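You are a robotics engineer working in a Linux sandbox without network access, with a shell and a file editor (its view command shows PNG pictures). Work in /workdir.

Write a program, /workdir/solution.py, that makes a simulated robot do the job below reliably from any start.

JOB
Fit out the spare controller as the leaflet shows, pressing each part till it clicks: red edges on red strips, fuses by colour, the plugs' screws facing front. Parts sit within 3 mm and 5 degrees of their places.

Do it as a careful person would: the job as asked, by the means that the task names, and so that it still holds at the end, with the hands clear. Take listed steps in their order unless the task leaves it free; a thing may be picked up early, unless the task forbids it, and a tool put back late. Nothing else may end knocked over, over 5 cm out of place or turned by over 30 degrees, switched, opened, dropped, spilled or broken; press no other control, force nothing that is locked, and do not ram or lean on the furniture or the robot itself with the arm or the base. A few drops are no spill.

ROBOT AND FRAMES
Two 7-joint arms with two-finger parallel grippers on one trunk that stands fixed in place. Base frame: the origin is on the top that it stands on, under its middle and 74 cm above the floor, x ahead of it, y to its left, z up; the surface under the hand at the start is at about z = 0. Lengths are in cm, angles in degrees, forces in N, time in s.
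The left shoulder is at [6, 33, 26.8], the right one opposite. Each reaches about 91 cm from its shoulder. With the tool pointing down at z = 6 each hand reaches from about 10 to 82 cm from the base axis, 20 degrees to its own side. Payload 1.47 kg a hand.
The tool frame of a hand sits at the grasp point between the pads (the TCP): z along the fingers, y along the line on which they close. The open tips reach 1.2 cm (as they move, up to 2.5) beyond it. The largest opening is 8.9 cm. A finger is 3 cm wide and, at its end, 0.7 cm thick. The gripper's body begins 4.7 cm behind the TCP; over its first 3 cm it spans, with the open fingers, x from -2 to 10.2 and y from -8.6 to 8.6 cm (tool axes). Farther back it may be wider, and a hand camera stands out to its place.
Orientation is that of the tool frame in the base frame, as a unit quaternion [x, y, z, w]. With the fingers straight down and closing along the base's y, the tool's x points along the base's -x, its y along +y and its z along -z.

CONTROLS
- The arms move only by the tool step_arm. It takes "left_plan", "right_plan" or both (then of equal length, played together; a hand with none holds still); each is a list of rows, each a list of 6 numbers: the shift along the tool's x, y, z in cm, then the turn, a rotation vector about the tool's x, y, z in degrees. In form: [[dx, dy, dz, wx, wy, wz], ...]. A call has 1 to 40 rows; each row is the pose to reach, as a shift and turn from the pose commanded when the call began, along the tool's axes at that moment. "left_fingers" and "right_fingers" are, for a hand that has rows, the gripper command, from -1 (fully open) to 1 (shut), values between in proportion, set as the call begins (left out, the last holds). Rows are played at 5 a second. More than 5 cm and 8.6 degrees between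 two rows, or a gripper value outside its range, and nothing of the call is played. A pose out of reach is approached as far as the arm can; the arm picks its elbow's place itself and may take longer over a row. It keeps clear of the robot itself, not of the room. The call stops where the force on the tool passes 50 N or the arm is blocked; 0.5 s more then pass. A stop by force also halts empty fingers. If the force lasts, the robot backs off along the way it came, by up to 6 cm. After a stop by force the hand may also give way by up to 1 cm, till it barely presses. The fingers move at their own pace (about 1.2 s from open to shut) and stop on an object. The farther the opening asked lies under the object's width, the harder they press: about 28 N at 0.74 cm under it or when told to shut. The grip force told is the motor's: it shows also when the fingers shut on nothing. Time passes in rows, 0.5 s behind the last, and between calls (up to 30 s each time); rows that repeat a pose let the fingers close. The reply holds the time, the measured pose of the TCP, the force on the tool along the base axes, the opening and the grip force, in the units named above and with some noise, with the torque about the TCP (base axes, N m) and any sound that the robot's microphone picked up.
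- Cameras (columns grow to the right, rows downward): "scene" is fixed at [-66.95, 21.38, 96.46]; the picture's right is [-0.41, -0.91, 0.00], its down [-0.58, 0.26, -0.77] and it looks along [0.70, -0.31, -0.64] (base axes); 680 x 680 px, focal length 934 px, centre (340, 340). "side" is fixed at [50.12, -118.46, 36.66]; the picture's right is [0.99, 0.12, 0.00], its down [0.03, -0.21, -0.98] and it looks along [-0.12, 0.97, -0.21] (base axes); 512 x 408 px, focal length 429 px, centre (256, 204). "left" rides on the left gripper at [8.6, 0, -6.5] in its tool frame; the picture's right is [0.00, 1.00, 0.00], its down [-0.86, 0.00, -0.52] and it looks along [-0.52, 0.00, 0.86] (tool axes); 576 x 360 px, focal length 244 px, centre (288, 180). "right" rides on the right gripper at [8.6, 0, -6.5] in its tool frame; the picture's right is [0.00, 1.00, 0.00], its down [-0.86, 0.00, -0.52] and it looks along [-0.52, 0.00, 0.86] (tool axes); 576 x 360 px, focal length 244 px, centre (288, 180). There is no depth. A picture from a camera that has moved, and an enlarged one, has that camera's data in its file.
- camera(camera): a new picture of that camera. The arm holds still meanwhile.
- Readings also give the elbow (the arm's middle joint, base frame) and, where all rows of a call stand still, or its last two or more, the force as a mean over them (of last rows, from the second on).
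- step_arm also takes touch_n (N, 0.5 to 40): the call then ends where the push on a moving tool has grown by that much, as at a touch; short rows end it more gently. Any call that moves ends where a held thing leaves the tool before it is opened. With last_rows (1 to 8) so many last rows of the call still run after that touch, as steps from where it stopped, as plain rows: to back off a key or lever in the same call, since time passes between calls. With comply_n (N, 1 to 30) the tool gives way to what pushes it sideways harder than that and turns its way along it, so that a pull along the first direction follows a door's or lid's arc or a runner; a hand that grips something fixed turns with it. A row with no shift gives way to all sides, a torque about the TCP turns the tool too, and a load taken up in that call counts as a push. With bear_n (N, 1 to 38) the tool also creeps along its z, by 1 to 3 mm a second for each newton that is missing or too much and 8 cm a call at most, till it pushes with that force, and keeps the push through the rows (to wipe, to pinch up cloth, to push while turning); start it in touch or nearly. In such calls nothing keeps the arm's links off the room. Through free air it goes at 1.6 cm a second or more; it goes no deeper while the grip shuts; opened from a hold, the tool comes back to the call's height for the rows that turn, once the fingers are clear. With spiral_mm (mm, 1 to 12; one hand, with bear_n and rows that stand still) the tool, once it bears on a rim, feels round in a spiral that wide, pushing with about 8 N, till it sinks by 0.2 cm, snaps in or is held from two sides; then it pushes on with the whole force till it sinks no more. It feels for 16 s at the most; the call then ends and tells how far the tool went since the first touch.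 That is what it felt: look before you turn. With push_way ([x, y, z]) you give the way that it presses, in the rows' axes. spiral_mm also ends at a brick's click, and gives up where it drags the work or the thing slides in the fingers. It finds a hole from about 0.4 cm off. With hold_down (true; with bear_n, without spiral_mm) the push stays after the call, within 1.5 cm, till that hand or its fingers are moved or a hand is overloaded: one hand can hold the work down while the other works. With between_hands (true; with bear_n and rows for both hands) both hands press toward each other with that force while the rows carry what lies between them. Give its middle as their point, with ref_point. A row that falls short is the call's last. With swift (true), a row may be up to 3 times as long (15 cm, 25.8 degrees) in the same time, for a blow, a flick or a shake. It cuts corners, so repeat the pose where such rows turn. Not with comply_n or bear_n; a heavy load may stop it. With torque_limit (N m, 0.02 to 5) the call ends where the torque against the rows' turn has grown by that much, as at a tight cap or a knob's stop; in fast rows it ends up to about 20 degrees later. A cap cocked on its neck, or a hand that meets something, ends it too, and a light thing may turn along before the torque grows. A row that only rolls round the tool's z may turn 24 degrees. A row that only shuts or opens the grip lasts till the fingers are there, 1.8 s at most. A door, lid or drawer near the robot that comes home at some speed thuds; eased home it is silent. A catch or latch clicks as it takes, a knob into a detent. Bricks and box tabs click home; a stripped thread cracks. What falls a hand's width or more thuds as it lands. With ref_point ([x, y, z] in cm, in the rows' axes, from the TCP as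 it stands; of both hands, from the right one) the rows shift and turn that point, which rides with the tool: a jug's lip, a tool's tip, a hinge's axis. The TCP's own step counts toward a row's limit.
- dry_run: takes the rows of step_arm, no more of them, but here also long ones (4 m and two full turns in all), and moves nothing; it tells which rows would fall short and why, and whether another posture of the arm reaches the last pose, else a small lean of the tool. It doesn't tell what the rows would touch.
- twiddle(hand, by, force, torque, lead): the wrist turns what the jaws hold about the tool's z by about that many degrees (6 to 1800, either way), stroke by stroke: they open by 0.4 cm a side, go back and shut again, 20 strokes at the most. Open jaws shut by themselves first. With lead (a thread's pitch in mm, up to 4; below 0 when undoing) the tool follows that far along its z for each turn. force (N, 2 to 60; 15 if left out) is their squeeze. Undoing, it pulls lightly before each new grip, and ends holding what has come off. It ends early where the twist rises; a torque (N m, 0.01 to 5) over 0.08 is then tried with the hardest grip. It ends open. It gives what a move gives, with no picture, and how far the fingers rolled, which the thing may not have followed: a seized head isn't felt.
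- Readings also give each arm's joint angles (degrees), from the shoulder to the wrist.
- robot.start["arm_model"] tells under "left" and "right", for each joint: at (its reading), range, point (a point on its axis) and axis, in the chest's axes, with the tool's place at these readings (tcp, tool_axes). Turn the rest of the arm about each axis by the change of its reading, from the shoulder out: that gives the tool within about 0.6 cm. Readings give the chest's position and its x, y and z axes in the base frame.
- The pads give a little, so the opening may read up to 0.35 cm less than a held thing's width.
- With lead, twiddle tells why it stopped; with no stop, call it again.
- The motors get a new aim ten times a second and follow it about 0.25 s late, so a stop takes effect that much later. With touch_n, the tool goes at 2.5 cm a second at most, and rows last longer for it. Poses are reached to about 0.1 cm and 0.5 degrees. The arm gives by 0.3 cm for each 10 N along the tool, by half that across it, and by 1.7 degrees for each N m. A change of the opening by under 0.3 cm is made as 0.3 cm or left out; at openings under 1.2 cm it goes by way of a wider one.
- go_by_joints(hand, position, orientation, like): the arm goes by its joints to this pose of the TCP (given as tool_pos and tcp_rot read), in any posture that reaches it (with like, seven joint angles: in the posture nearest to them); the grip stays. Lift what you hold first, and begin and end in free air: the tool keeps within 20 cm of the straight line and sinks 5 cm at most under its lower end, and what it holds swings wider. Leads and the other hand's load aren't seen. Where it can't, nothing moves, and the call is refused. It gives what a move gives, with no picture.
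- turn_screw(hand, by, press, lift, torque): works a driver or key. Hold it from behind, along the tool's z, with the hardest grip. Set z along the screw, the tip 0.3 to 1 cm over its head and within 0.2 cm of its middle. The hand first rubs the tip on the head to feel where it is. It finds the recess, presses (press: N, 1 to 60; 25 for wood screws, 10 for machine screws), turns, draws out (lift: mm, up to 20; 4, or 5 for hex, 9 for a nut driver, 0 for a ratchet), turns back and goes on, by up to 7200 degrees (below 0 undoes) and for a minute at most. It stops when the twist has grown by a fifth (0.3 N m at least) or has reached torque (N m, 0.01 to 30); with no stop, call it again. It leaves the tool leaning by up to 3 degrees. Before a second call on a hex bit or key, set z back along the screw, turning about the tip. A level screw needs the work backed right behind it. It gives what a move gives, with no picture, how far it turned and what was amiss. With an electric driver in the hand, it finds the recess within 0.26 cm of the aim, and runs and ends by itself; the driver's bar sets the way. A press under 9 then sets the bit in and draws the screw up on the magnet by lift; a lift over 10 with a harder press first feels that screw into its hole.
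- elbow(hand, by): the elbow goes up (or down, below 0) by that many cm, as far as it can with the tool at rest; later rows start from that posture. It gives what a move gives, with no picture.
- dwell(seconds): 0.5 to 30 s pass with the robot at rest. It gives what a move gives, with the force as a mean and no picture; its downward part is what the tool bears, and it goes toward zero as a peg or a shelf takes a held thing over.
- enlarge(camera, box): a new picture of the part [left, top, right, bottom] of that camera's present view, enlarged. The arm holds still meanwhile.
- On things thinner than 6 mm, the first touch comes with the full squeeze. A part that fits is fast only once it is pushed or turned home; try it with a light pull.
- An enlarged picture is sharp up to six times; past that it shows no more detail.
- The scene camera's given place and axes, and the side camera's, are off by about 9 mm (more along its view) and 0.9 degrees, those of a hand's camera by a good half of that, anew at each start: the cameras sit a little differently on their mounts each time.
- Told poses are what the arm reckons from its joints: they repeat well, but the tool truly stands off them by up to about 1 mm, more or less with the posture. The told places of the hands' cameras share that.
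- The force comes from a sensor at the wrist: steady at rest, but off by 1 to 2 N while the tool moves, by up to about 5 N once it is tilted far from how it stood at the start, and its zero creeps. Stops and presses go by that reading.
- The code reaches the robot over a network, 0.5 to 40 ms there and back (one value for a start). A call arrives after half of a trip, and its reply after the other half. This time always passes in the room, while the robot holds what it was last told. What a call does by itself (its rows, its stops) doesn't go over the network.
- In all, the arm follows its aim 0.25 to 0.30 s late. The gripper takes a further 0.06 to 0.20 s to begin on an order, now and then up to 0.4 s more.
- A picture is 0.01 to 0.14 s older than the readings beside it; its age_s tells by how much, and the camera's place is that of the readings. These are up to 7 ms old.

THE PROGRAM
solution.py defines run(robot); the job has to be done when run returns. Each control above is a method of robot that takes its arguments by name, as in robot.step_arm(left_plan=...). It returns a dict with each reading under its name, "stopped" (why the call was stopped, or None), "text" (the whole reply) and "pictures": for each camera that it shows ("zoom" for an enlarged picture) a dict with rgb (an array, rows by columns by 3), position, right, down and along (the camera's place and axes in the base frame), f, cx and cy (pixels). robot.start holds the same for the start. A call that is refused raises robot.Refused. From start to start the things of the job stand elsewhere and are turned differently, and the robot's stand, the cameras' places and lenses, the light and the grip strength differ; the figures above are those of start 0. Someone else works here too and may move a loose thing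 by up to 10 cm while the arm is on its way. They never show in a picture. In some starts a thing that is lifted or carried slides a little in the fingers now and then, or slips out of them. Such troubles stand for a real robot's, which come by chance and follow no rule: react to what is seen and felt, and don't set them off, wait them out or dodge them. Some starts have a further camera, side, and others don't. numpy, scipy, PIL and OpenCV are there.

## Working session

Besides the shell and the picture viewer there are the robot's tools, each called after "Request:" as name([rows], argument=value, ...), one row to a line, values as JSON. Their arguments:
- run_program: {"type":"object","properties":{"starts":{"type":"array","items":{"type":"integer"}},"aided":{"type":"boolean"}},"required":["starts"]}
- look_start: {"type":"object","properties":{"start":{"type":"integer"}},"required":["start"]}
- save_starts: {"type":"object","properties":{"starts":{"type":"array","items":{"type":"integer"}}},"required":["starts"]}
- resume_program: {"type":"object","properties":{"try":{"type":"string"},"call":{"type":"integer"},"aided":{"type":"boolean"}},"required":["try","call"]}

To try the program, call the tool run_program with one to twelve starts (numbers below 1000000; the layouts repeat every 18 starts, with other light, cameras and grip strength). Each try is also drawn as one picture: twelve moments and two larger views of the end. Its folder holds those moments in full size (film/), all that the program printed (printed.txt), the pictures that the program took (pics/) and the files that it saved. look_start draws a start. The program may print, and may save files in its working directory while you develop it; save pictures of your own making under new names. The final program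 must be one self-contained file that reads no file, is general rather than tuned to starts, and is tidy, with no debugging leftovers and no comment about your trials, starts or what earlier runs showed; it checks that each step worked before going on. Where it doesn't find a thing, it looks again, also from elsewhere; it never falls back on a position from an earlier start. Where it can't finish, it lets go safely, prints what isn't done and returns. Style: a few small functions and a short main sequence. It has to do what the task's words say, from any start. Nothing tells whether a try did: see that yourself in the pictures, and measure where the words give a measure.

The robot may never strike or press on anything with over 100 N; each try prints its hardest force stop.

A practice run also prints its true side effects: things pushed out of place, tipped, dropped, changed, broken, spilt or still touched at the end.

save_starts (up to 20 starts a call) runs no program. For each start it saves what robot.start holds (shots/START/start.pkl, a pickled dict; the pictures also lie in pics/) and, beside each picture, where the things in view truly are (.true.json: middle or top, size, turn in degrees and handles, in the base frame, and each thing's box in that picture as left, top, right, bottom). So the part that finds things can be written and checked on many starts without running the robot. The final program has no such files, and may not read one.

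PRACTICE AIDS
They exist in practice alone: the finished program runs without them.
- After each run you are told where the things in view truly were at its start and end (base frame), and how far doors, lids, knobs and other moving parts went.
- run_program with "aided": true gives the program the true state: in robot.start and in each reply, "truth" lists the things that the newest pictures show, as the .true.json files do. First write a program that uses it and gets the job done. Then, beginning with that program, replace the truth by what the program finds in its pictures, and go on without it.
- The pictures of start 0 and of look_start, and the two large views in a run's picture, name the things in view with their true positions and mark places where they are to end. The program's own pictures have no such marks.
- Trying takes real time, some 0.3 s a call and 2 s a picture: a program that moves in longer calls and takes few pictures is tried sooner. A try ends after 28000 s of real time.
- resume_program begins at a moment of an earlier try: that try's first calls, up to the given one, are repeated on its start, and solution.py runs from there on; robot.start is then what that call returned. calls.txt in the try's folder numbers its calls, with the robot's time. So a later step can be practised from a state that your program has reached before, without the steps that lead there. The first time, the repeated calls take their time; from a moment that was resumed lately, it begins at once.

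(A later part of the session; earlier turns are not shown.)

```bash
cd /workdir && cat src/a_geometry.py src/b_models.py src/b_parts.py
```

```text
"""Fits out the spare controller: drivers, processor, relay, fuses, plugs, fan bridge and fan.

Everything is modelled as coloured boxes. The hand cameras are calibrated on the controller, and a
part is located by fitting its model to enlarged pictures. A part that lies on its side is passed
from one hand to the other to bring it upright. Lengths are in cm, angles in degrees, and poses are
4 x 4 matrices in the base frame unless their name says otherwise.
"""
import functools
import itertools

import cv2
import numpy as np
from numpy.linalg import inv, norm
from scipy.optimize import least_squares
from scipy.spatial.transform import Rotation


class Trouble(Exception):
    """A step could not be planned, or its check failed."""


# ---------------------------------------------------------------- poses and boxes

def shift(x, y, z):
    pose = np.eye(4)
    pose[:3, 3] = x, y, z
    return pose


def twist(six):
    """The pose given by a shift and a rotation vector."""
    pose = shift(*six[:3])
    pose[:3, :3] = Rotation.from_rotvec(six[3:], degrees=True).as_matrix()
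    return pose


def untwist(pose):
    return np.r_[pose[:3, 3], Rotation.from_matrix(pose[:3, :3]).as_rotvec(degrees=True)]


def turn(axis, angle):
    return twist(angle * np.eye(6)[3 + "xyz".index(axis)])


def carry(pose, points):
    return points @ np.swapaxes(pose[..., :3, :3], -1, -2) + (pose[:3, 3] if pose.ndim == 2 else pose[:, None, :3, 3])


def heading(vector):
    return np.degrees(np.arctan2(vector[1], vector[0]))


PALETTE = dict(table=(135, 103, 72), red=(185, 50, 46), blue=(35, 80, 150), tray=(90, 150, 205),
               green=(65, 160, 95), pcb=(35, 90, 55), black=(42, 42, 42), white=(200, 200, 196),
               gold=(170, 135, 60), orange=(215, 115, 45), yellow=(212, 168, 42), metal=(170, 170, 168))
COLOURS = list(PALETTE)


def box(colour, x, y, dx, dy, bottom, top):
    return [(COLOURS.index(colour), x - dx / 2, y - dy / 2, bottom, x + dx / 2, y + dy / 2, top)]


def boxes(colour, xs, ys, dx, dy, bottom, top):
    return [box(colour, x, y, dx, dy, bottom, top)[0] for x in xs for y in ys]


def walls(colour, x, y, outer, inner, bottom, top):
    """Four walls round a rectangular hole."""
    (ox, oy), (ix, iy) = outer, inner
    return (boxes(colour, x + BOTH * (ox + ix) / 4, [y], (ox - ix) / 2, oy, bottom, top)
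            + boxes(colour, [x], y + BOTH * (oy + iy) / 4, ix, (oy - iy) / 2, bottom, top))


def row(count, pitch):
    return (np.arange(count) - (count - 1) / 2) * pitch


BOTH = row(2, 2)


class Model:
    """A rigid thing made of coloured boxes."""

    def __init__(self, pieces):
        pieces = np.array(pieces, float)
        self.colour, self.low, self.high = pieces[:, 0].astype(int), pieces[:, 1:4], pieces[:, 4:]
        self.middle = (self.low.min(0) + self.high.max(0)) / 2
        self.size = self.high.max(0) - self.low.min(0)
        self.corners = np.vstack([list(itertools.product(*zip(low, high))) for low, high in zip(self.low, self.high)])

    def hull(self):
        """One box round it all."""
        return Model([[0, *self.low.min(0), *self.high.max(0)]])

    @functools.lru_cache
    def skin(self, spacing):
        """Points on the faces of all boxes."""
        points = []
        for low, high in zip(self.low, self.high):
            steps = [np.linspace(0, 1, int(np.ceil(length / spacing)) + 1) for length in high - low]
            grid = np.array(list(itertools.product(*steps)))
            points.append(low + grid[((grid == 0) | (grid == 1)).any(1)] * (high - low))
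        return np.vstack(points)

    def distance(self, points):
        """How far points lie outside the boxes (negative inside)."""
        best = np.full(points.shape[:-1], np.inf)
        for low, high in zip(self.low, self.high):
            out = np.maximum(low - points, points - high)
            best = np.minimum(best, norm(np.maximum(out, 0), axis=-1) + np.minimum(out.max(-1), 0))
        return best
# ---------------------------------------------------------------- the things of the job
# The controller's frame has x to the right and y to the back, as in the leaflet's view from above.
# A part's frame is turned like the controller's once the part is fitted, with z = 0 at its lowest point.

PCB_TOP = 1.2
DRIVER_X = row(5, 2.8)
PLUG_X = {3: -5.6, 4: -0.8, 6: 5.0}
FUSE_X = dict(red=4.6, yellow=7.4)


def controller_model():
    z = PCB_TOP
    pieces = box("pcb", 0, 0, 17.3, 12.7, 0, z + .03) + walls("tray", 0, 0, (18, 13.4), (17.3, 12.7), 0, 1.58)
    pieces += boxes("tray", BOTH * 10.1, [0], 2.2, 2.4, 0, .4) + boxes("metal", DRIVER_X, [.8], .45, .45, z, 1.95)
    for colour, side in (("red", -1), ("black", 1)):
        pieces += boxes(colour, DRIVER_X + side * .635, [.8], .377, 2.144, z, 2.05)
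        pieces += box(colour, -5.4, -4 + side * 1.27, 3.92, .377, z, 2.05)
        pieces += walls("black", .8 + side * .6, -4, (1.2, 2.1), (.135, 1.045), z, 2.2)
        pieces += walls("tray", side * 8.1, .8, (1.0, 4.19), (.44, 3.635), z, 2.2)
    for poles, x in PLUG_X.items():
        pieces += walls("green", x, 5, (poles * .508 + .19, 1.095), (poles * .508 - .125, .775), z, 2.1)
    for colour, x in FUSE_X.items():
        pieces += walls("black", x, -4, (.745, 2.09), (.14, 1.52), z, 2.09) + box(colour, x, -4, 1.935, 3.23, z, z + .035)
    return Model(pieces)


def driver_model():
    return Model(box("red", -.637, 0, .286, 2.03, .58, 1.0) + box("black", .637, 0, .286, 2.03, .58, .83)
                 + box("white", .143, 0, 1.274, 2.03, .83, 1.0) + box("blue", 0, 0, .87, 1.3, 1.0, 2.29)
                 + boxes("gold", BOTH * .635, row(8, .254), .07, .07, 0, .58))


def processor_model():
    return Model(box("black", 0, 0, 4.99, 2.85, .84, 1.0) + box("red", 0, -1.27, 3.83, .33, .59, 1.01)
                 + box("black", 0, 1.27, 3.83, .26, .59, .84) + box("metal", .9, 0, 1.8, 1.6, 1.0, 1.3)
                 + box("metal", -2.25, 0, .69, .87, 1.0, 1.27) + boxes("gold", row(15, .254), BOTH * 1.27, .07, .07, 0, .59))


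def relay_model():
    return Model(box("orange", 0, 0, 2.27, 1.72, .82, 3.19) + boxes("gold", BOTH * .6, BOTH * .3, .07, .36, 0, .82))


def fuse_model(colour):
    return Model(box(colour, 0, 0, .36, 1.78, .655, 1.71) + box(colour, 0, 0, .5, 1.88, 1.71, 1.885)
                 + boxes("metal", [0], BOTH * .46, .07, .517, 0, .655))


def plug_model(poles):
    length, xs = poles * .508, row(poles, .508)
    return Model(box("green", 0, 0, length - .015, 1.285, .78, 2.06) + box("green", 0, 0, length - .19, .7, 0, .78)
                 + boxes("metal", xs, [-.69], .28, .1, 1.3, 1.58) + boxes("black", xs, [.105], .32, .4, 2.0, 2.063))


def bridge_model():
    return Model(boxes("white", BOTH * 8.1, [0], .37, 3.52, 0, 3.5) + boxes("white", BOTH * 7.8, [0], 1.02, 4.82, 3.5, 3.8)
                 + boxes("white", [0], BOTH * 1.98, 14.58, .86, 3.5, 3.8) + boxes("white", BOTH * 2.5, [0], 1.26, 3.1, 3.5, 3.8)
                 + walls("white", 0, 0, (4.68, 4.68), (4.08, 4.08), 3.8, 4.3))


def fan_model():
    return Model(box("black", 0, 0, 3.99, 3.99, 0, 1.48) + boxes("white", [0], [0], 1.45, .8, 1.48, 1.49)
                 + boxes("white", [0], [0], .8, 1.45, 1.48, 1.49))


CONTROLLER = controller_model()
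HOLDER = Model(box("white", 0, 0, 8, 3.2, 0, 1.1))
LITTER = Model(box("table", 0, 0, 400, 400, -10, 4.4))     # the layer in which loose parts may lie
LEAFLET = Model(box("white", 0, 0, 42, 1, 0, 32.5))
LEAFLET_LEAN = turn("x", -35)


# ---------------------------------------------------------------- the robot's own shape

DOWN = turn("y", 180)
CAMERA = np.array([[0, -.856, -.517, 8.62], [1, 0, 0, 0], [0, -.517, .856, -6.5], [0, 0, 0, 1]])
FULL_OPENING = 8.9
MAST = Model(box("black", 0, 0, 9.8, 6, 0, 9) + box("black", 0, 0, 6, 9.8, 0, 9) + box("black", 0, 0, 8, 8, 0, 9)
             + box("black", -2, 0, 18.5, 5.4, 8.5, 12) + box("black", -2, 0, 6, 4.4, 12, 40) + box("black", -6, 0, 10, 6, 40, 90))
PALM = Model(box("white", 0, 0, 6.4, 9, -8, -4) + box("white", 0, 0, 7.6, 10.4, -18, -8)
             + box("black", -4.9, 0, 2.6, 3.6, -12.3, -8) + box("black", 8.9, 0, 3.4, 3.2, -10.2, -6.4))


def tip_length(opening):
    """How far the finger tips reach beyond the TCP; the linkage swings them forward as they shut."""
    return np.sqrt(5.5 ** 2 - (opening / 2 - .9) ** 2) - 3


@functools.lru_cache
def finger_model(opening, travel=0):
    """Both fingers; `travel` adds the room that each sweeps as it shuts."""
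    half, tip = opening / 2, tip_length(opening)
    return Model(boxes("black", [0], BOTH * (half + .33 - travel / 2), 3.1, .66 + travel, tip - 4, tip)
                 + boxes("black", [0], BOTH * (half + 1), 1.6, .7, tip - 4, tip - .45)
                 + boxes("black", [0], BOTH * (half + 1.4), 3.1, 2.4, tip - 6.5, tip - 4)
                 + boxes("black", [0], BOTH * (half + 3.3), 1.4, 1.6, tip - 9, tip - 4.5))
# ---------------------------------------------------------------- parts and ways to hold them

class Grip:
    """Fingers closing along the part's x or y on `width`, their tips at `tip`, leaning away from straight down."""

    def __init__(self, axis, width, tip, lean=0, flip=0, cost=0):
        self.width, self.cost = width, cost
        self.tool = (shift(*tip) @ turn("z", 90 * (axis == "x")) @ turn("y", lean) @ DOWN @ turn("z", 180 * flip)
                     @ shift(0, 0, -tip_length(width)))


def top_grips(*ways):
    """Grips for fitting, from (axis, width, height of the tips), the best first."""
    return [Grip(axis, width, (0, 0, height), flip=flip, cost=k) for k, (axis, width, height) in enumerate(ways) for flip in (0, 1)]


def low_grips(ceiling, *ways):
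    """Grips from the side or from below that leave the part free above `ceiling`, from (axis, width, reach past the middle)."""
    grips = []
    for (axis, width, reach), flip in itertools.product(ways, (0, 1)):
        grips.append(Grip(axis, width, (0, 0, ceiling), 180, flip, 1))
        for side, lean in itertools.product(BOTH, (90, 105)):
            tip = turn("z", 90 * (axis == "x")) @ shift(-side * reach, 0, ceiling) @ turn("y", side * lean) @ shift(side * 1.55, 0, 0)
            grips.append(Grip(axis, width, tip[:3, 3], side * lean, flip, (lean - 90) / 10))
    return grips


class Part:
    """A part: its seat on the controller, how deep it goes in, its ways to lie on the bench and to be held."""

    def __init__(self, name, colour, model, seat, depth, rests, top, low, symmetry=1):
        self.name, self.colour, self.model, self.depth, self.top, self.low = name, colour, model, depth, top, low
        self.seats = [shift(*seat) @ turn("z", 360 * k / symmetry) for k in range(symmetry)]
        turns = [turn(axis, angle) for axis, angle in rests]
        self.rests = [shift(*-carry(t, model.middle)[:2], -carry(t, model.corners)[:, 2].min()) @ t for t in turns]
        self.fitted = False


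def part_list():
    """The parts in the leaflet's order."""
    upright, upturned, sides = [("x", 0)], [("x", 180)], [("x", -90), ("x", 90), ("y", -90), ("y", 90)]
    parts = [Part(f"stepper driver {k + 1}", "blue", driver_model(), (x, .8, 1.47), .58,
                  [("y", -105), ("y", 105), ("x", -106), ("x", 106)] + upright + upturned,
                  top_grips(("y", 1.3, 1.15), ("y", 1.3, 1.5)), low_grips(1.2, ("y", 2.03, .5), ("x", 1.56, .7)))
             for k, x in enumerate(DRIVER_X)]
    parts.append(Part("processor board", "black", processor_model(), (-5.4, -4, 1.46), .59, upright + upturned,
                      top_grips(("x", 5.05, .42), ("y", 2.85, .66)), low_grips(1.1, ("y", 2.85, 0))))
    parts.append(Part("relay", "orange", relay_model(), (.8, -4, 1.38), .82, sides + upright + upturned,
                      top_grips(("x", 2.27, 1.6), ("x", 2.27, 2.2), ("y", 1.72, 2.2)), low_grips(1.85, ("x", 2.27, .55), ("y", 1.72, .8))))
    for colour, x in FUSE_X.items():
        fuse = Part(f"{colour} fuse", colour, fuse_model(colour), (x, -4, 1.435), .655, [("y", -87)],
                    top_grips(("y", 1.85, .9), ("y", 1.85, 1.42), ("x", .5, .9)), low_grips(1.2, ("y", 1.8, .2)), symmetry=2)
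        fuse.rests.append(shift(0, 0, .5))
        parts.append(fuse)
    for poles, x in PLUG_X.items():
        length = poles * .508
        parts.append(Part(f"{poles}-pole plug", "green", plug_model(poles), (x, 5, 1.32), .78, upright + sides + upturned,
                          top_grips(("x", length, 1.05), ("x", length, 1.52), ("y", 1.3, 1.05)),
                          low_grips(1.27, ("x", length, .4), ("y", 1.3, length / 2 - .3))))
    parts.append(Part("fan bridge", "white", bridge_model(), (0, .8, 1.3), .9, upright + upturned + sides[:1],
                      top_grips(("y", 4.82, 3.15)), [], symmetry=2))
    parts.append(Part("fan", "black", fan_model(), (0, .8, 5.1), .5, upright + upturned,
                      top_grips(("x", 3.99, .7), ("y", 3.99, .7)), low_grips(1.2, ("x", 3.99, 0), ("y", 3.99, 0)), symmetry=4))
    return parts
```

```bash
cd /workdir && cat src/c_arm.py
```

```text
# ---------------------------------------------------------------- arms

class Chain:
    """Kinematics of one arm, for many postures at once."""

    def __init__(self, model, chest):
        self.at, self.axis = np.array(model["at"]), np.array(model["axis"])
        self.low, self.high = np.array(model["range"]).T
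        self.point = np.array(model["point"]) + chest
        self.tool = shift(*np.add(model["tcp"], chest))
        self.tool[:3, :3] = Rotation.from_matrix(np.transpose(model["tool_axes"])).as_matrix()

    def forward(self, postures):
        """The tool poses, and the points and axes of the joints."""
        turns = (np.atleast_2d(postures) - self.at)[:, :, None] * self.axis
        spin = Rotation.from_rotvec(turns.reshape(-1, 3), degrees=True).as_matrix().reshape(-1, 7, 3, 3)
        links = np.tile(np.eye(4), (len(spin), 7, 1, 1))
        links[..., :3, :3], links[..., :3, 3] = spin, self.point - np.einsum("njab,jb->nja", spin, self.point)
        for joint in range(1, 7):
            links[:, joint] = links[:, joint - 1] @ links[:, joint]
        points, axes = (np.einsum("njab,jb->nja", links[..., :3, :3], v) for v in (self.point, self.axis))
        return links[:, 6] @ self.tool, points + links[..., :3, 3], axes

    def solve(self, goals, postures, relax=1.0, steps=30):
        """Damped least squares; while `relax` acts, the joints drift off their ends and the elbow keeps its swing."""
        q = np.array(postures, float)
        swing = q[:, 2].copy()
        for step in range(steps):
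            tool, points, axes = self.forward(q)
            spin = Rotation.from_matrix(goals[..., :3, :3] @ tool[:, :3, :3].transpose(0, 2, 1)).as_rotvec()
            error = np.c_[(goals[..., :3, 3] - tool[:, :3, 3]) / 30, spin][..., None]
            jt = np.concatenate([np.cross(axes, tool[:, None, :3, 3] - points) / 30, axes], 2)
            j = jt.transpose(0, 2, 1)
            pull = .6 * (np.clip(q, self.low + 25, self.high - 25) - q) + np.outer(swing - q[:, 2], np.eye(7)[2]) * .1
            pull = np.radians(pull)[..., None] * relax * (step < steps - 5)
            move = (pull + jt @ np.linalg.solve(j @ jt + 1e-3 * np.eye(6), error - j @ pull))[..., 0]
            q += np.degrees(move) / np.maximum(1, 2 * abs(move).max(1))[:, None]
            q[:, ::2] = (q[:, ::2] + 180) % 360 - 180 if relax else q[:, ::2]
            q[:, 1::2] = np.clip(q, self.low, self.high)[:, 1::2]
        return q, (norm(error[..., 0], axis=1) < 2e-3) & (self.leeway(q).min(1) > (7 if relax else 2))

    def leeway(self, postures):
        return np.minimum(postures - self.low, self.high - postures)

    def postures(self, goals):
        """Postures that reach the goals, and the number of the goal that each one reaches."""
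        shapes = np.array([(0, 0, 0, 110, 0, 80, 0), (0, 0, 0, 110, 75, 50, 0), (-40, -20, 45, 150, 35, 50, 0),
                           (-75, -15, 65, 160, -148, -35, 0), (-75, 15, 80, 155, 148, -30, 0)])
        shapes = np.vstack([shapes, shapes[1:] * [-1, 1, -1, 1, -1, 1, 1]])
        seeds = np.vstack([shapes + heading(goal[:3, 3] - self.point[0]) * np.eye(7)[0] for goal in goals])
        index = np.repeat(np.arange(len(goals)), len(shapes))
        rolls = (inv(self.forward(seeds)[0]) @ np.array(goals)[index])[:, :2, :2]
        seeds[:, 6] = np.degrees(np.arctan2(rolls[:, 1, 0] - rolls[:, 0, 1], rolls[:, 0, 0] + rolls[:, 1, 1]))
        q, solved = self.solve(np.array(goals)[index], seeds)
        return q[solved], index[solved]

    def balls(self, postures):
        """Tool poses, and centres and radii of balls that cover the arm from the shoulder to the wrist."""
        tool, p, axes = self.forward(postures)
        spans = [(0, 2, (.2, .45, .7, .9), 7.5), (3, 4, (.15, .3, .45), 7.5), (3, 4, (.6, .8, 1), 6), (4, 6, (.35,), 6)]
        balls = [(p[:, joint] + side * reach * axes[:, joint], radius) for joint, reach, radius in ((1, 5, 7), (3, 7, 7)) for side in BOTH]
        balls += [(p[:, a] + t * (p[:, b] - p[:, a]), radius) for a, b, ts, radius in spans for t in ts]
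        balls += [(p[:, 6] - 8 * tool[:, :3, 2], 5.5)]
        return tool, np.stack([centre for centre, _ in balls], 1), np.array([radius for _, radius in balls])


class Arm:
    """One arm with its gripper and camera."""

    def __init__(self, cell, side):
        self.cell, self.side = cell, side
        self.chain = Chain(cell.state["arm_model"][side], cell.state["chest position"])
        self.base = self.chain.point[0] * [1, 1, 0]
        self.target = self.pose     # the pose last commanded, from which rows count
        self.mount = np.eye(4)      # how the camera sits off its told place
        self.balance = None         # gains that take out the camera's colour cast
        self.part = None            # what the fingers hold ...
        self.held = None            # ... and its pose in the tool frame

    def read(self, name):
        return np.array(self.cell.state[f"{self.side}_{name}"])

    @property
    def other(self):
        return next(arm for arm in self.cell.arms if arm is not self)

    @property
    def joints(self):
        return self.read("joint angles")

    @property
    def opening(self):
        return float(self.read("opening"))

    @property
    def pose(self):
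        pose = shift(*self.read("tool_pos"))
        pose[:3, :3] = Rotation.from_quat(self.read("tcp_rot")).as_matrix()
        return pose

    def clearance(self, postures, obstacles, other=None, opening=None):
        """For each posture, the least distance to the obstacles, the arms' bases and the other arm (in posture `other`)."""
        tool, centres, radii = self.chain.balls(postures)
        shape = [PALM.skin(4), finger_model(opening or self.opening).skin(3.5)]
        if self.part:
            shape.append(carry(self.held, self.part.model.hull.skin(3)))
        points = np.concatenate([carry(tool, np.vstack(shape)), centres], 1)
        pad = np.r_[np.zeros(points.shape[1] - len(radii)), radii]
        gaps = [model.distance(carry(inv(pose), points)) - pad for model, pose in obstacles]
        for arm in self.cell.arms:
            column = norm(points - np.clip(points, arm.base, arm.chain.point[0]), axis=-1) - 5.3 - pad
            gaps.append(column if arm is not self else np.delete(column, np.s_[-len(radii):-5], 1))
        gaps += [np.delete(norm(points - centres[:, [k]], axis=-1) - 6 - pad, np.s_[-len(radii):-2], 1) for k in (0, 1, 4, 5)]
        if other is not False:
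            tool, centres, radii = self.other.chain.balls(self.other.joints if other is None else other)
            gaps += [norm(points - centres[:, [k]], axis=-1) - radius - pad for k, radius in enumerate(radii)]
            gaps += [model.distance(carry(inv(tool), points)) - pad for model in (PALM, finger_model(self.other.opening))]
        return np.min([gap.min(1) for gap in gaps], 0)

    def route(self, goal):
        """Postures to pass on a clear way to the goal posture, or None."""
        start, obstacles = self.joints, self.cell.obstacles()
        ends = self.clearance([start, goal], obstacles) - .3

        def clear(a, b):
            steps = np.linspace(a, b, int(abs(b - a).max() / 4) + 3)
            margin = np.min([end + abs(steps - q).max(1) / 15 for end, q in zip(ends, (start, goal))], 0)
            return (self.clearance(steps, obstacles) > np.minimum(margin, 2)).all()

        if clear(start, goal):
            return [goal]
        spread = np.random.default_rng(0).normal(size=(240, 7)) * np.linspace(.2, 1.4, 240)[:, None]
        middles = start + np.resize([.5, .2, .8], 240)[:, None] * (goal - start)
        vias = np.clip(middles + spread * [35, 25, 15, 25, 25, 30, 50], self.chain.low + 15, self.chain.high - 15)
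        vias = vias[self.clearance(vias, obstacles) > 3]
        firsts, lasts = [], []
        for via in vias[np.argsort(norm(vias - start, axis=1) + norm(vias - goal, axis=1))][:60]:
            there, on = clear(start, via), clear(via, goal)
            if there and on:
                return [via, goal]
            firsts, lasts = firsts + [via] * int(there), lasts + [via] * int(on)
        return next(([a, b, goal] for a in firsts[:6] for b in lasts[:6] if clear(a, b)), None)

    def travel(self, posture):
        """Goes to a posture by the joints, in legs short enough to be taken as planned. False if it can't."""
        vias = self.route(posture)
        for via in vias or []:
            tools = self.chain.forward(np.linspace(self.joints, via, 9))[0][:, :3, 3]
            bow = norm(tools - np.linspace(tools[0], tools[-1], 9), axis=1).max()
            for q in np.linspace(self.joints, via, 2 + int(np.sqrt(bow / 4)))[1:]:
                pose = self.chain.forward(q)[0][0]
                try:
                    reply = self.cell.call("go_by_joints", hand=self.side, position=pose[:3, 3].tolist(), like=q.tolist(),
                                           orientation=Rotation.from_matrix(pose[:3, :3]).as_quat().tolist())
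                except self.cell.robot.Refused as refusal:
                    dev.P('REFUSED', refusal)  # dev
                    return False
                self.target = self.pose if reply["stopped"] else pose
                self.check_hold()
                if reply["stopped"]:
                    dev.P('STOPPED', reply["stopped"])  # dev
                    return False
        return vias is not None

    def strain(self, postures):
        """How cramped postures are."""
        ends = np.maximum(0, 25 - self.chain.leeway(postures)).sum(1)
        return (abs(postures[:, 2]) + np.maximum(0, abs(postures[:, 4]) - 90) + ends * 3) / 70

    def options(self, goals, costs=0, margin=1.5, other=None, opening=None):
        """The clear ways to stand at the goals, as (cost, number of the goal, posture), the cheapest first."""
        q, index = self.chain.postures(goals)
        if not len(q):
            return []
        room = self.clearance(q, self.cell.obstacles(), other, opening)
        cost = self.strain(q) + abs(q - self.joints).max(1) / 150 + np.resize(costs, len(goals))[index] + np.maximum(0, 3 - room) / 4
        return [(cost[k], index[k], q[k]) for k in np.argsort(cost) if room[k] > margin]

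    def can_advance(self, posture, goal):
        """Whether the tool can go on from a posture to a goal close by."""
        q, solved = self.chain.solve(goal, [posture], relax=0, steps=8)
        return solved[0] and self.clearance(q, self.cell.tall, False, 5)[0] > .4

    def reach(self, goals, costs=0, margin=1.5):
        """Goes to the best of several tool poses and returns its number."""
        for _, index, posture in self.options(goals, costs, margin)[:8]:
            if self.travel(posture):
                return index
        raise Trouble(f"the {self.side} hand finds no clear way")

    def park(self):
        """Goes out of the other hand's way, high up and near its own base."""
        spots = [shift(*self.base) @ turn("z", np.sign(self.base[1]) * angle) @ shift(22, 0, 38) for angle in (-10, 15, 40)]
        if min(norm((spot - self.pose)[:3, 3]) for spot in spots) > 2:
            self.reach([spot @ DOWN @ turn("z", roll) for spot in spots for roll in (0, 90, -90)], np.repeat([.6, .3, 0], 3), 6)

    def step(self, rows, **options):
        reply = self.cell.call("step_arm", **{self.side + "_plan": np.array(rows, float).tolist()}, **options)
        goal = self.target @ twist(rows[-1])
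        lag = untwist(inv(goal) @ self.pose)
        if "spiral_mm" in options or norm(lag[:2]) > .25 or norm(lag[3:]) > 1.5:
            self.target = self.pose
        else:
            self.target = goal @ shift(0, 0, lag[2] * bool(reply["stopped"] or "bear_n" in options or abs(lag[2]) > .25))
        self.check_hold()
        return reply

    def move(self, goal, pace=2.5, **options):
        """Moves the tool in a straight line, by `pace` cm a row at the most. False if it doesn't get there."""
        way = untwist(inv(self.target) @ goal)
        count = int(np.clip(np.ceil(max(norm(way[:3]) / pace, norm(way[3:]) / 7)), 1, 39))
        reply = self.step([way * min(1, (k + 1) / count) for k in range(count + 1)], **options)
        return not reply["stopped"] and norm((goal - self.pose)[:3, 3]) < .3

    def fingers(self, opening):
        self.step([[0] * 6], **{self.side + "_fingers": float(np.clip(1 - 2 * opening / FULL_OPENING, -1, 1))})

    def check_hold(self):
        if self.part and self.opening < .15:
            name, self.part = self.part.name, None
            raise Trouble(f"the {name} slipped out of the fingers")

    def picture(self, target=None, width=None):
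        """A picture from this hand; with a target, enlarged to show `width` cm round it."""
        if target is None:
            return View(self.cell.call("camera", camera=self.side)["pictures"][self.side], self)
        lens = self.cell.start["pictures"][self.side]
        frame = np.array(lens["rgb"].shape[1::-1])
        x, y, depth = carry(inv(self.pose @ CAMERA @ self.mount), np.array(target, float))
        half = frame / 2 * np.clip(width * lens["f"] / depth / frame[1], 1 / 6, 1)
        middle = np.clip(np.array([x, y]) / depth * lens["f"] + [lens["cx"], lens["cy"]], half, frame - half)
        corners = np.r_[middle - half, middle + half].round().astype(int).tolist()
        return View(self.cell.call("enlarge", camera=self.side, box=corners)["pictures"]["zoom"], self)

    def aim(self, target, distance, elevations, bearings=range(0, 360, 30), rolls=(0,)):
        """Points the camera at a target. A bearing is the way it looks, seen from above; the first elevation is preferred."""
        angles = list(itertools.product(elevations, bearings, rolls))
        cameras = [shift(*target) @ turn("z", bearing + 90) @ turn("x", 90 + elevation) @ shift(0, 0, -distance) @ turn("z", roll)
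                   for elevation, bearing, roll in angles]
        return angles[self.reach(cameras @ inv(CAMERA @ self.mount), [abs(angle[0] - elevations[0]) / 8 for angle in angles])]
```

```bash
cd /workdir && cat src/d_vision.py src/e_cell.py src/f_survey.py
```

```text
# ---------------------------------------------------------------- fitting models to pictures

def tone(rgb):
    """Brightness and two hues, on a log scale so that shade changes little but the first."""
    r, g, b = np.moveaxis(np.log(np.asarray(rgb, np.float32) + 12), -1, 0)
    return np.stack([(r + g + b) / 6, (r - b) * .7, g - (r + b) / 2], -1)


def colour_table():
    """How unlike (0 to 1) every RGB value is to each colour, allowing for shade and glare."""
    tones = tone(np.stack(np.meshgrid(*[np.arange(2, 256, 4)] * 3, indexing="ij"), -1))
    table = np.ones((len(PALETTE), 64, 64, 64), np.float32)
    for unlike, (name, rgb) in zip(table, PALETTE.items()):
        shades = (.55, .75, 1, 1.25) if name == "white" else (.3, .42, .55, .75, 1, 1.25)
        for shade, glare in itertools.product(shades, (0, 15) if name == "table" else (0, 15, 35, 65, 110)):
            miss = np.square((tones - tone(np.multiply(rgb, shade) + glare)) / np.float32([.2, .22, .17])).sum(-1)
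            np.minimum(unlike, miss + glare / 250, out=unlike)
    return table


UNLIKE = colour_table()


class View:
    """A picture from a hand's camera, balanced so that the bench has its usual hue."""

    def __init__(self, picture, arm):
        self.arm, self.tool = arm, arm.pose
        self.rgb, self.f = picture["rgb"], picture["f"]
        self.centre = np.array([picture["cx"], picture["cy"]]) - .5
        self.size = np.array(self.rgb.shape[1::-1])
        smooth = cv2.GaussianBlur(self.rgb.astype(np.float32), (0, 0), .7)
        if arm.balance is None:
            bench = (abs(tone(smooth) - tone(PALETTE["table"])) < [.5, .22, .13]).all(-1)
            arm.balance = PALETTE["table"] / np.median(smooth[bench], 0) if bench.any() else np.ones(3)
        self.tone = tone(smooth * arm.balance)
        self.levels = np.minimum(smooth * arm.balance / 4, 63).astype(np.uint8)
        self.told = shift(*picture["position"])
        self.told[:3, :3] = Rotation.from_matrix(np.transpose([picture[k] for k in ("right", "down", "along")])).as_matrix()

    @property
    def pose(self):
        return self.told @ self.arm.mount

    def pixels(self, points):
        """Where points given in the camera's frame show."""
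        return points[..., :2] / np.maximum(points[..., 2:], .1) * self.f + self.centre

    def project(self, points):
        return self.pixels(carry(inv(self.pose), np.asarray(points, float)))

    def rays(self, pixels):
        return np.c_[(pixels - self.centre) / self.f, np.ones(len(pixels))]

    def ground(self, pixels, height=0):
        """The points at a height that pixels show."""
        rays, origin = self.rays(pixels) @ self.pose[:3, :3].T, self.pose[:3, 3]
        return origin + rays * (height - origin[2]) / np.minimum(rays[:, 2:], -.05)

    def unlike(self, colour):
        return UNLIKE[COLOURS.index(colour)][tuple(np.moveaxis(self.levels, -1, 0))]

    def likeness(self, pixels):
        """For each colour, how much more (up to 1) pixels look like it than like the bench."""
        levels = cv2.remap(self.levels, pixels.astype(np.float32), None, cv2.INTER_NEAREST)
        unlike = UNLIKE[:, levels[..., 0], levels[..., 1], levels[..., 2]]
        return (unlike[0] - unlike) * ((pixels >= 0) & (pixels < self.size - 1)).all(-1)


def cast(scene, rays):
    """Depth, colour and normal of what rays meet in a scene of (model, pose in the camera's frame)."""
    depth, colour, normal = np.full(len(rays), 1e3), np.zeros(len(rays), int), np.zeros((len(rays), 3))
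    every = np.arange(len(rays))
    for model, pose in scene:
        origin, slopes = inv(pose)[:3, 3], (1 / (rays @ pose[:3, :3] + 1e-9)).astype(np.float32).T[:, :, None]
        low, high = ((side - origin).astype(np.float32).T[:, None] * slopes for side in (model.low, model.high))
        entries = np.minimum(low, high)
        entry = entries.max(0)
        entry[(entry > np.maximum(low, high).min(0)) | (entry < 0)] = 2e3
        first = entry.argmin(1)
        hit = entry[every, first] < depth
        depth[hit], colour[hit] = entry[every, first][hit], model.colour[first[hit]]
        normal[hit] = pose[:3, :3].T[entries[:, every, first].argmax(0)[hit]]
    return depth, colour, normal


def shaded(view, colour, normal):
    """The tone expected of faces with these colours and normals."""
    light = np.where(colour > 0, .55 + .45 * abs(normal @ view.told[2, :3]), .8)
    return tone(np.array(list(PALETTE.values()), float)[colour] * light[:, None])


def outline(view, model, pose, others, spacing):
    """Visible points on a model's edges, with their pixels, the edges' normals and the expected contrast."""
    step = spacing * norm(carry(pose, model.middle)) / view.f
    points, axes = [], []
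    for low, size in zip(model.low, model.high - model.low):
        for axis, (a, b) in itertools.product(range(3), itertools.product((0, 1), repeat=2)):
            count = int(size[axis] / step + .6)
            along = np.outer((np.arange(count) + .5) / max(count, 1), np.eye(3)[axis])
            points.append(low + (np.roll([0, a, b], axis) + along) * size)
            axes += [axis] * count
    points = np.vstack(points)
    seen = carry(pose, points)
    pixels = view.pixels(seen)
    across = (view.pixels(seen + .01 * pose[:3, :3].T[axes]) - pixels)[:, ::-1] * [1, -1]
    inside = (seen[:, 2] > 1) & (pixels > 4).all(1) & (pixels < view.size - 5).all(1)
    points, seen, pixels, across = points[inside], seen[inside], pixels[inside], across[inside]
    across /= norm(across, axis=1)[:, None] + 1e-9
    one, two = (cast([(model, pose), *others], view.rays(pixels + side * .25 * across)) for side in BOTH)
    differ = one[1] != two[1]
    visible = abs(np.minimum(one[0], two[0]) - seen[:, 2]) < .04 + seen[:, 2] / view.f
    visible &= differ | (abs((one[2] * two[2]).sum(1)) < .9)
    contrast = (shaded(view, *two[1:]) - shaded(view, *one[1:])) * differ[:, None]
    return points[visible], pixels[visible], across[visible], contrast[visible]


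def snap(view, pixels, across, contrast, radius):
    """The picture's edges next to the expected ones, and how distinct they are. A wide search looks at coarse edges only."""
    scale = max(1, radius / 6)
    tones = cv2.GaussianBlur(view.tone, (0, 0), .7 * scale) if scale > 1 else view.tone
    steps = np.arange(-radius - scale, radius + 1.1 * scale, scale / 2)
    lines = pixels[:, None] + steps[:, None] * across[:, None]
    profile = sum(cv2.remap(tones, np.float32(lines + side * across[:, None, ::-1] * [1, -1]), None, cv2.INTER_LINEAR,
                            borderMode=cv2.BORDER_REPLICATE) for side in (-1.5, 0, 1.5)) / 3
    slope, steps, strength = profile[:, 2:] - profile[:, :-2], steps[2:-2], norm(contrast, axis=1)[:, None]
    slope = np.where(strength > .15, (slope * contrast[:, None]).sum(2) / (strength + 1e-9), norm(slope, axis=2) * (scale == 1))
    peaks = slope[:, 1:-1] * (slope[:, 1:-1] >= slope[:, 2:]) * (slope[:, 1:-1] > slope[:, :-2])
    best, every = (peaks * np.exp(-(steps / radius) ** 2)).argmax(1), np.arange(len(pixels))
    a, b, c = (slope[every, best + k] for k in range(3))
    offset = steps[best] + scale / 4 * np.clip((a - c) / (a - 2 * b + c - 1e-9), -1, 1)
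    return pixels + offset[:, None] * across, np.clip(b / .08 / scale ** .5, 0, 1) * (peaks[every, best] > .015)


def fit(sights, spread, radii=(12, 6, 3, 3), spacing=7):
    """Finds the values for which models best meet the edges in pictures.

    sights(values) lists (view, model, its pose in the camera's frame, other such models and poses).
    The values are expected near zero, within `spread`. Also returns each sight's share of edges met.
    """
    values, prior = np.zeros(len(spread)), np.diag(1 / np.square(spread))
    for radius in radii:
        edges = []
        for view, model, pose, others in sights(values):
            points, pixels, across, contrast = outline(view, model, pose, others, spacing)
            found, weight = snap(view, pixels, across, contrast, radius) if len(points) else (pixels, np.zeros(0))
            edges.append((points, across, found, weight))

        def misses(at):
            return np.concatenate([((view.pixels(carry(pose, points)) - found) * across).sum(1)
                                   for (view, _, pose, _), (points, across, found, _) in zip(sights(at), edges)])

        miss, weight = misses(values), np.concatenate([edge[3] for edge in edges])
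        slopes = np.transpose([(misses(values + 1e-4 * unit) - miss) / 1e-4 for unit in np.eye(len(values))])
        change = np.zeros(len(values))
        for _ in range(8):
            trust = weight / (1 + ((miss + slopes @ change) / (radius / 4)) ** 2) / (2 * radius)
            change = -np.linalg.solve(slopes.T @ (slopes * trust[:, None]) + prior, slopes.T @ (trust * miss) + prior @ values)
        values = values + change
    met = np.split(weight * (abs(miss + slopes @ change) < 1.3), np.cumsum([len(edge[0]) for edge in edges])[:-1])
    return values, np.array([share.sum() / (len(share) + 5) for share in met])


def lattice(view, model, point, count, fineness):
    """A square of pixels round a point, `fineness` of them across the model, and the area (cm2) of each."""
    step = norm(model.size) / fineness
    offsets = np.stack(np.meshgrid(row(count, 1), row(count, 1)), -1)
    return view.project(point) + offsets * step * view.f / max(carry(inv(view.pose), point)[2], 1), step ** 2


def resemblance(view, model, pose, others=()):
    """The area that has the colours of a model in this pose, less the area that is bare bench; and the whole area."""
    pixels, area = lattice(view, model, carry(pose, model.middle), 72, 64)
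    rays, eye = view.rays(pixels.reshape(-1, 2)), inv(view.pose)
    depth, colour, _ = cast([(model, eye @ pose)], rays)
    shown = depth < cast([(other, eye @ place) for other, place in others], rays)[0]
    return view.likeness(pixels).reshape(len(COLOURS), -1)[colour[shown], shown].sum() * area, shown.sum() * area


def guesses(view, model, rests, spot, count=3):
    """The likeliest poses of a model that lies near a spot, in one of its ways to rest and turned any way."""
    found, eye = [], inv(view.pose)
    for rest in rests:
        middle = carry(shift(*spot[:2], 0) @ rest, model.middle)
        wide, narrow = (lattice(view, model, middle, size, 28)[0] for size in (55, 31))
        windows = np.lib.stride_tricks.sliding_window_view(view.likeness(wide), (25, 25), (1, 2))
        for angle in range(0, 360, 12):
            pose = shift(*spot[:2], 0) @ turn("z", angle) @ rest
            colour = cast([(model, eye @ pose)], view.rays(narrow.reshape(-1, 2)))[1].reshape(31, 31)
            score = windows[(colour[colour > 0], *np.nonzero(colour))].sum(0)
            down, right = np.unravel_index(score.argmax(), score.shape)
            found.append((score.max(), shift(*view.ground(wide[None, down + 15, right + 15], middle[2])[0] - middle) @ pose))
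    best = []
    for _, pose in sorted(found, key=lambda guess: -guess[0]):
        if len(best) < count and all(norm(untwist(inv(pose) @ other)[3:]) > 30 for other in best):
            best.append(pose)
    return best


def settle(views, model, pose, spread, others=(), radii=(14, 7, 3, 3)):
    """Fits a model's pose to pictures, within `spread` along and about the base's axes. Also returns the share of edges met."""
    pivot = shift(*carry(pose, model.middle))

    def moved(values):
        return pivot @ twist(values) @ inv(pivot) @ pose

    def sights(values):
        return [(view, model, inv(view.pose) @ moved(values), [(other, inv(view.pose) @ place) for other, place in others])
                for view in views]

    values, shares = fit(sights, spread, radii)
    return moved(values), shares.mean()
# ---------------------------------------------------------------- the bench

class Cell:
    """The robot and what it knows of the bench."""

    def __init__(self, robot):
        self.robot, self.start, self.state = robot, robot.start, dict(robot.start)
        self.arms = [Arm(self, side) for side in ("left", "right")]
        self.parts = part_list()
        self.board = None                   # the controller's pose
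        self.tall = [(MAST, np.eye(4))]     # tall things, as (model, pose)
        self.sightings = []

    def call(self, name, **arguments):
        reply = getattr(self.robot, name)(**arguments)
        self.state.update(reply)
        dev.trace(name, arguments, reply)  # dev
        return reply

    def assembly(self):
        """The controller and the parts fitted so far, as (model, pose)."""
        return [(CONTROLLER, self.board)] + [(part.model, self.board @ part.seats[0]) for part in self.parts if part.fitted]

    def obstacles(self):
        """What a travelling arm keeps clear of."""
        fitted = [(model.hull, pose) for model, pose in self.assembly()[-2:]] if self.board is not None else []
        return [(LITTER, np.eye(4)), *self.tall, *fitted]
def spot_controller(view):
    """The controller's pose, if the picture shows it."""
    cool = (view.tone[..., 1] < -.15) | (view.tone[..., 2] > .25)
    _, _, stats, middles = cv2.connectedComponentsWithStats(cv2.morphologyEx(np.uint8(cool), cv2.MORPH_CLOSE, np.ones((9, 9))))
    fits = [settle([view], CONTROLLER, guess, [1, 1, .1, .3, .3, 8], radii=(8, 5, 3, 3))
            for blob in 1 + np.argsort(-stats[1:, cv2.CC_STAT_AREA])[:2]
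            for guess in guesses(view, CONTROLLER, [np.eye(4)], view.ground(middles[[blob]], PCB_TOP)[0], 2)]
    pose, share = max(fits, key=lambda result: result[1], default=(None, 0))
    return pose if share > .45 else None


def calibrate(cell):
    """Finds how the hands' cameras are mounted, and the controller's exact pose, from pictures all round it."""
    seen = []
    for arm in cell.arms:
        arm.other.park()
        outward = heading(cell.board[:3, 3] - arm.chain.point[0])
        for elevations, bearings in (((50, 60), (-100, -80, -60)), ((80, 70), (-130, -110, -90, -70)), ((55, 65), (0, 20, -20)),
                                     ((80, 70), (130, 110, 90, 70)), ((50, 60), (100, 80, 60))):
            try:
                arm.aim(cell.board[:3, 3], 22, elevations, outward + np.array(bearings))
            except Trouble as trouble:
                dev.P('calib', arm.side, trouble)  # dev
                continue
            view = arm.picture(cell.board[:3, 3], 20)
            dev.keep(view, 'calib')  # dev
            pose, share = settle([view], CONTROLLER, cell.board, [1, 1, 1, 2, 2, 2], radii=(36, 24, 14, 8, 4, 3))
            dev.P('calib', arm.side, untwist(pose), share, cell.state['time'])  # dev
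            if share > .45:
                seen.append((cell.arms.index(arm), view.told, inv(view.pose) @ pose))
    if min(sum(hand == k for hand, _, _ in seen) for k in (0, 1)) < 2:
        raise Trouble("the controller can't be seen well enough")

    def misses(values):
        *mounts, board = values.reshape(3, 6)
        errors = [untwist(inv(cell.board @ twist(board)) @ told @ twist(mounts[hand]) @ pose) for hand, told, pose in seen]
        return np.r_[np.ravel(errors / np.repeat([.05, .12], 3)), values / ([.5, .5, 1.5, .6, .6, .6] * 2 + [9, 9, .04, .06, .06, 9])]

    *mounts, board = least_squares(misses, np.zeros(18), loss="soft_l1", f_scale=2).x.reshape(3, 6)
    dev.P('resid', misses(np.r_[np.ravel(mounts), board])[:-18].reshape(-1, 6) * np.repeat([.05, .12], 3), mounts)  # dev
    cell.board = cell.board @ twist(board)
    dev.P('board', untwist(cell.board))  # dev
    for arm, mount in zip(cell.arms, mounts):
        arm.mount = twist(mount)
```

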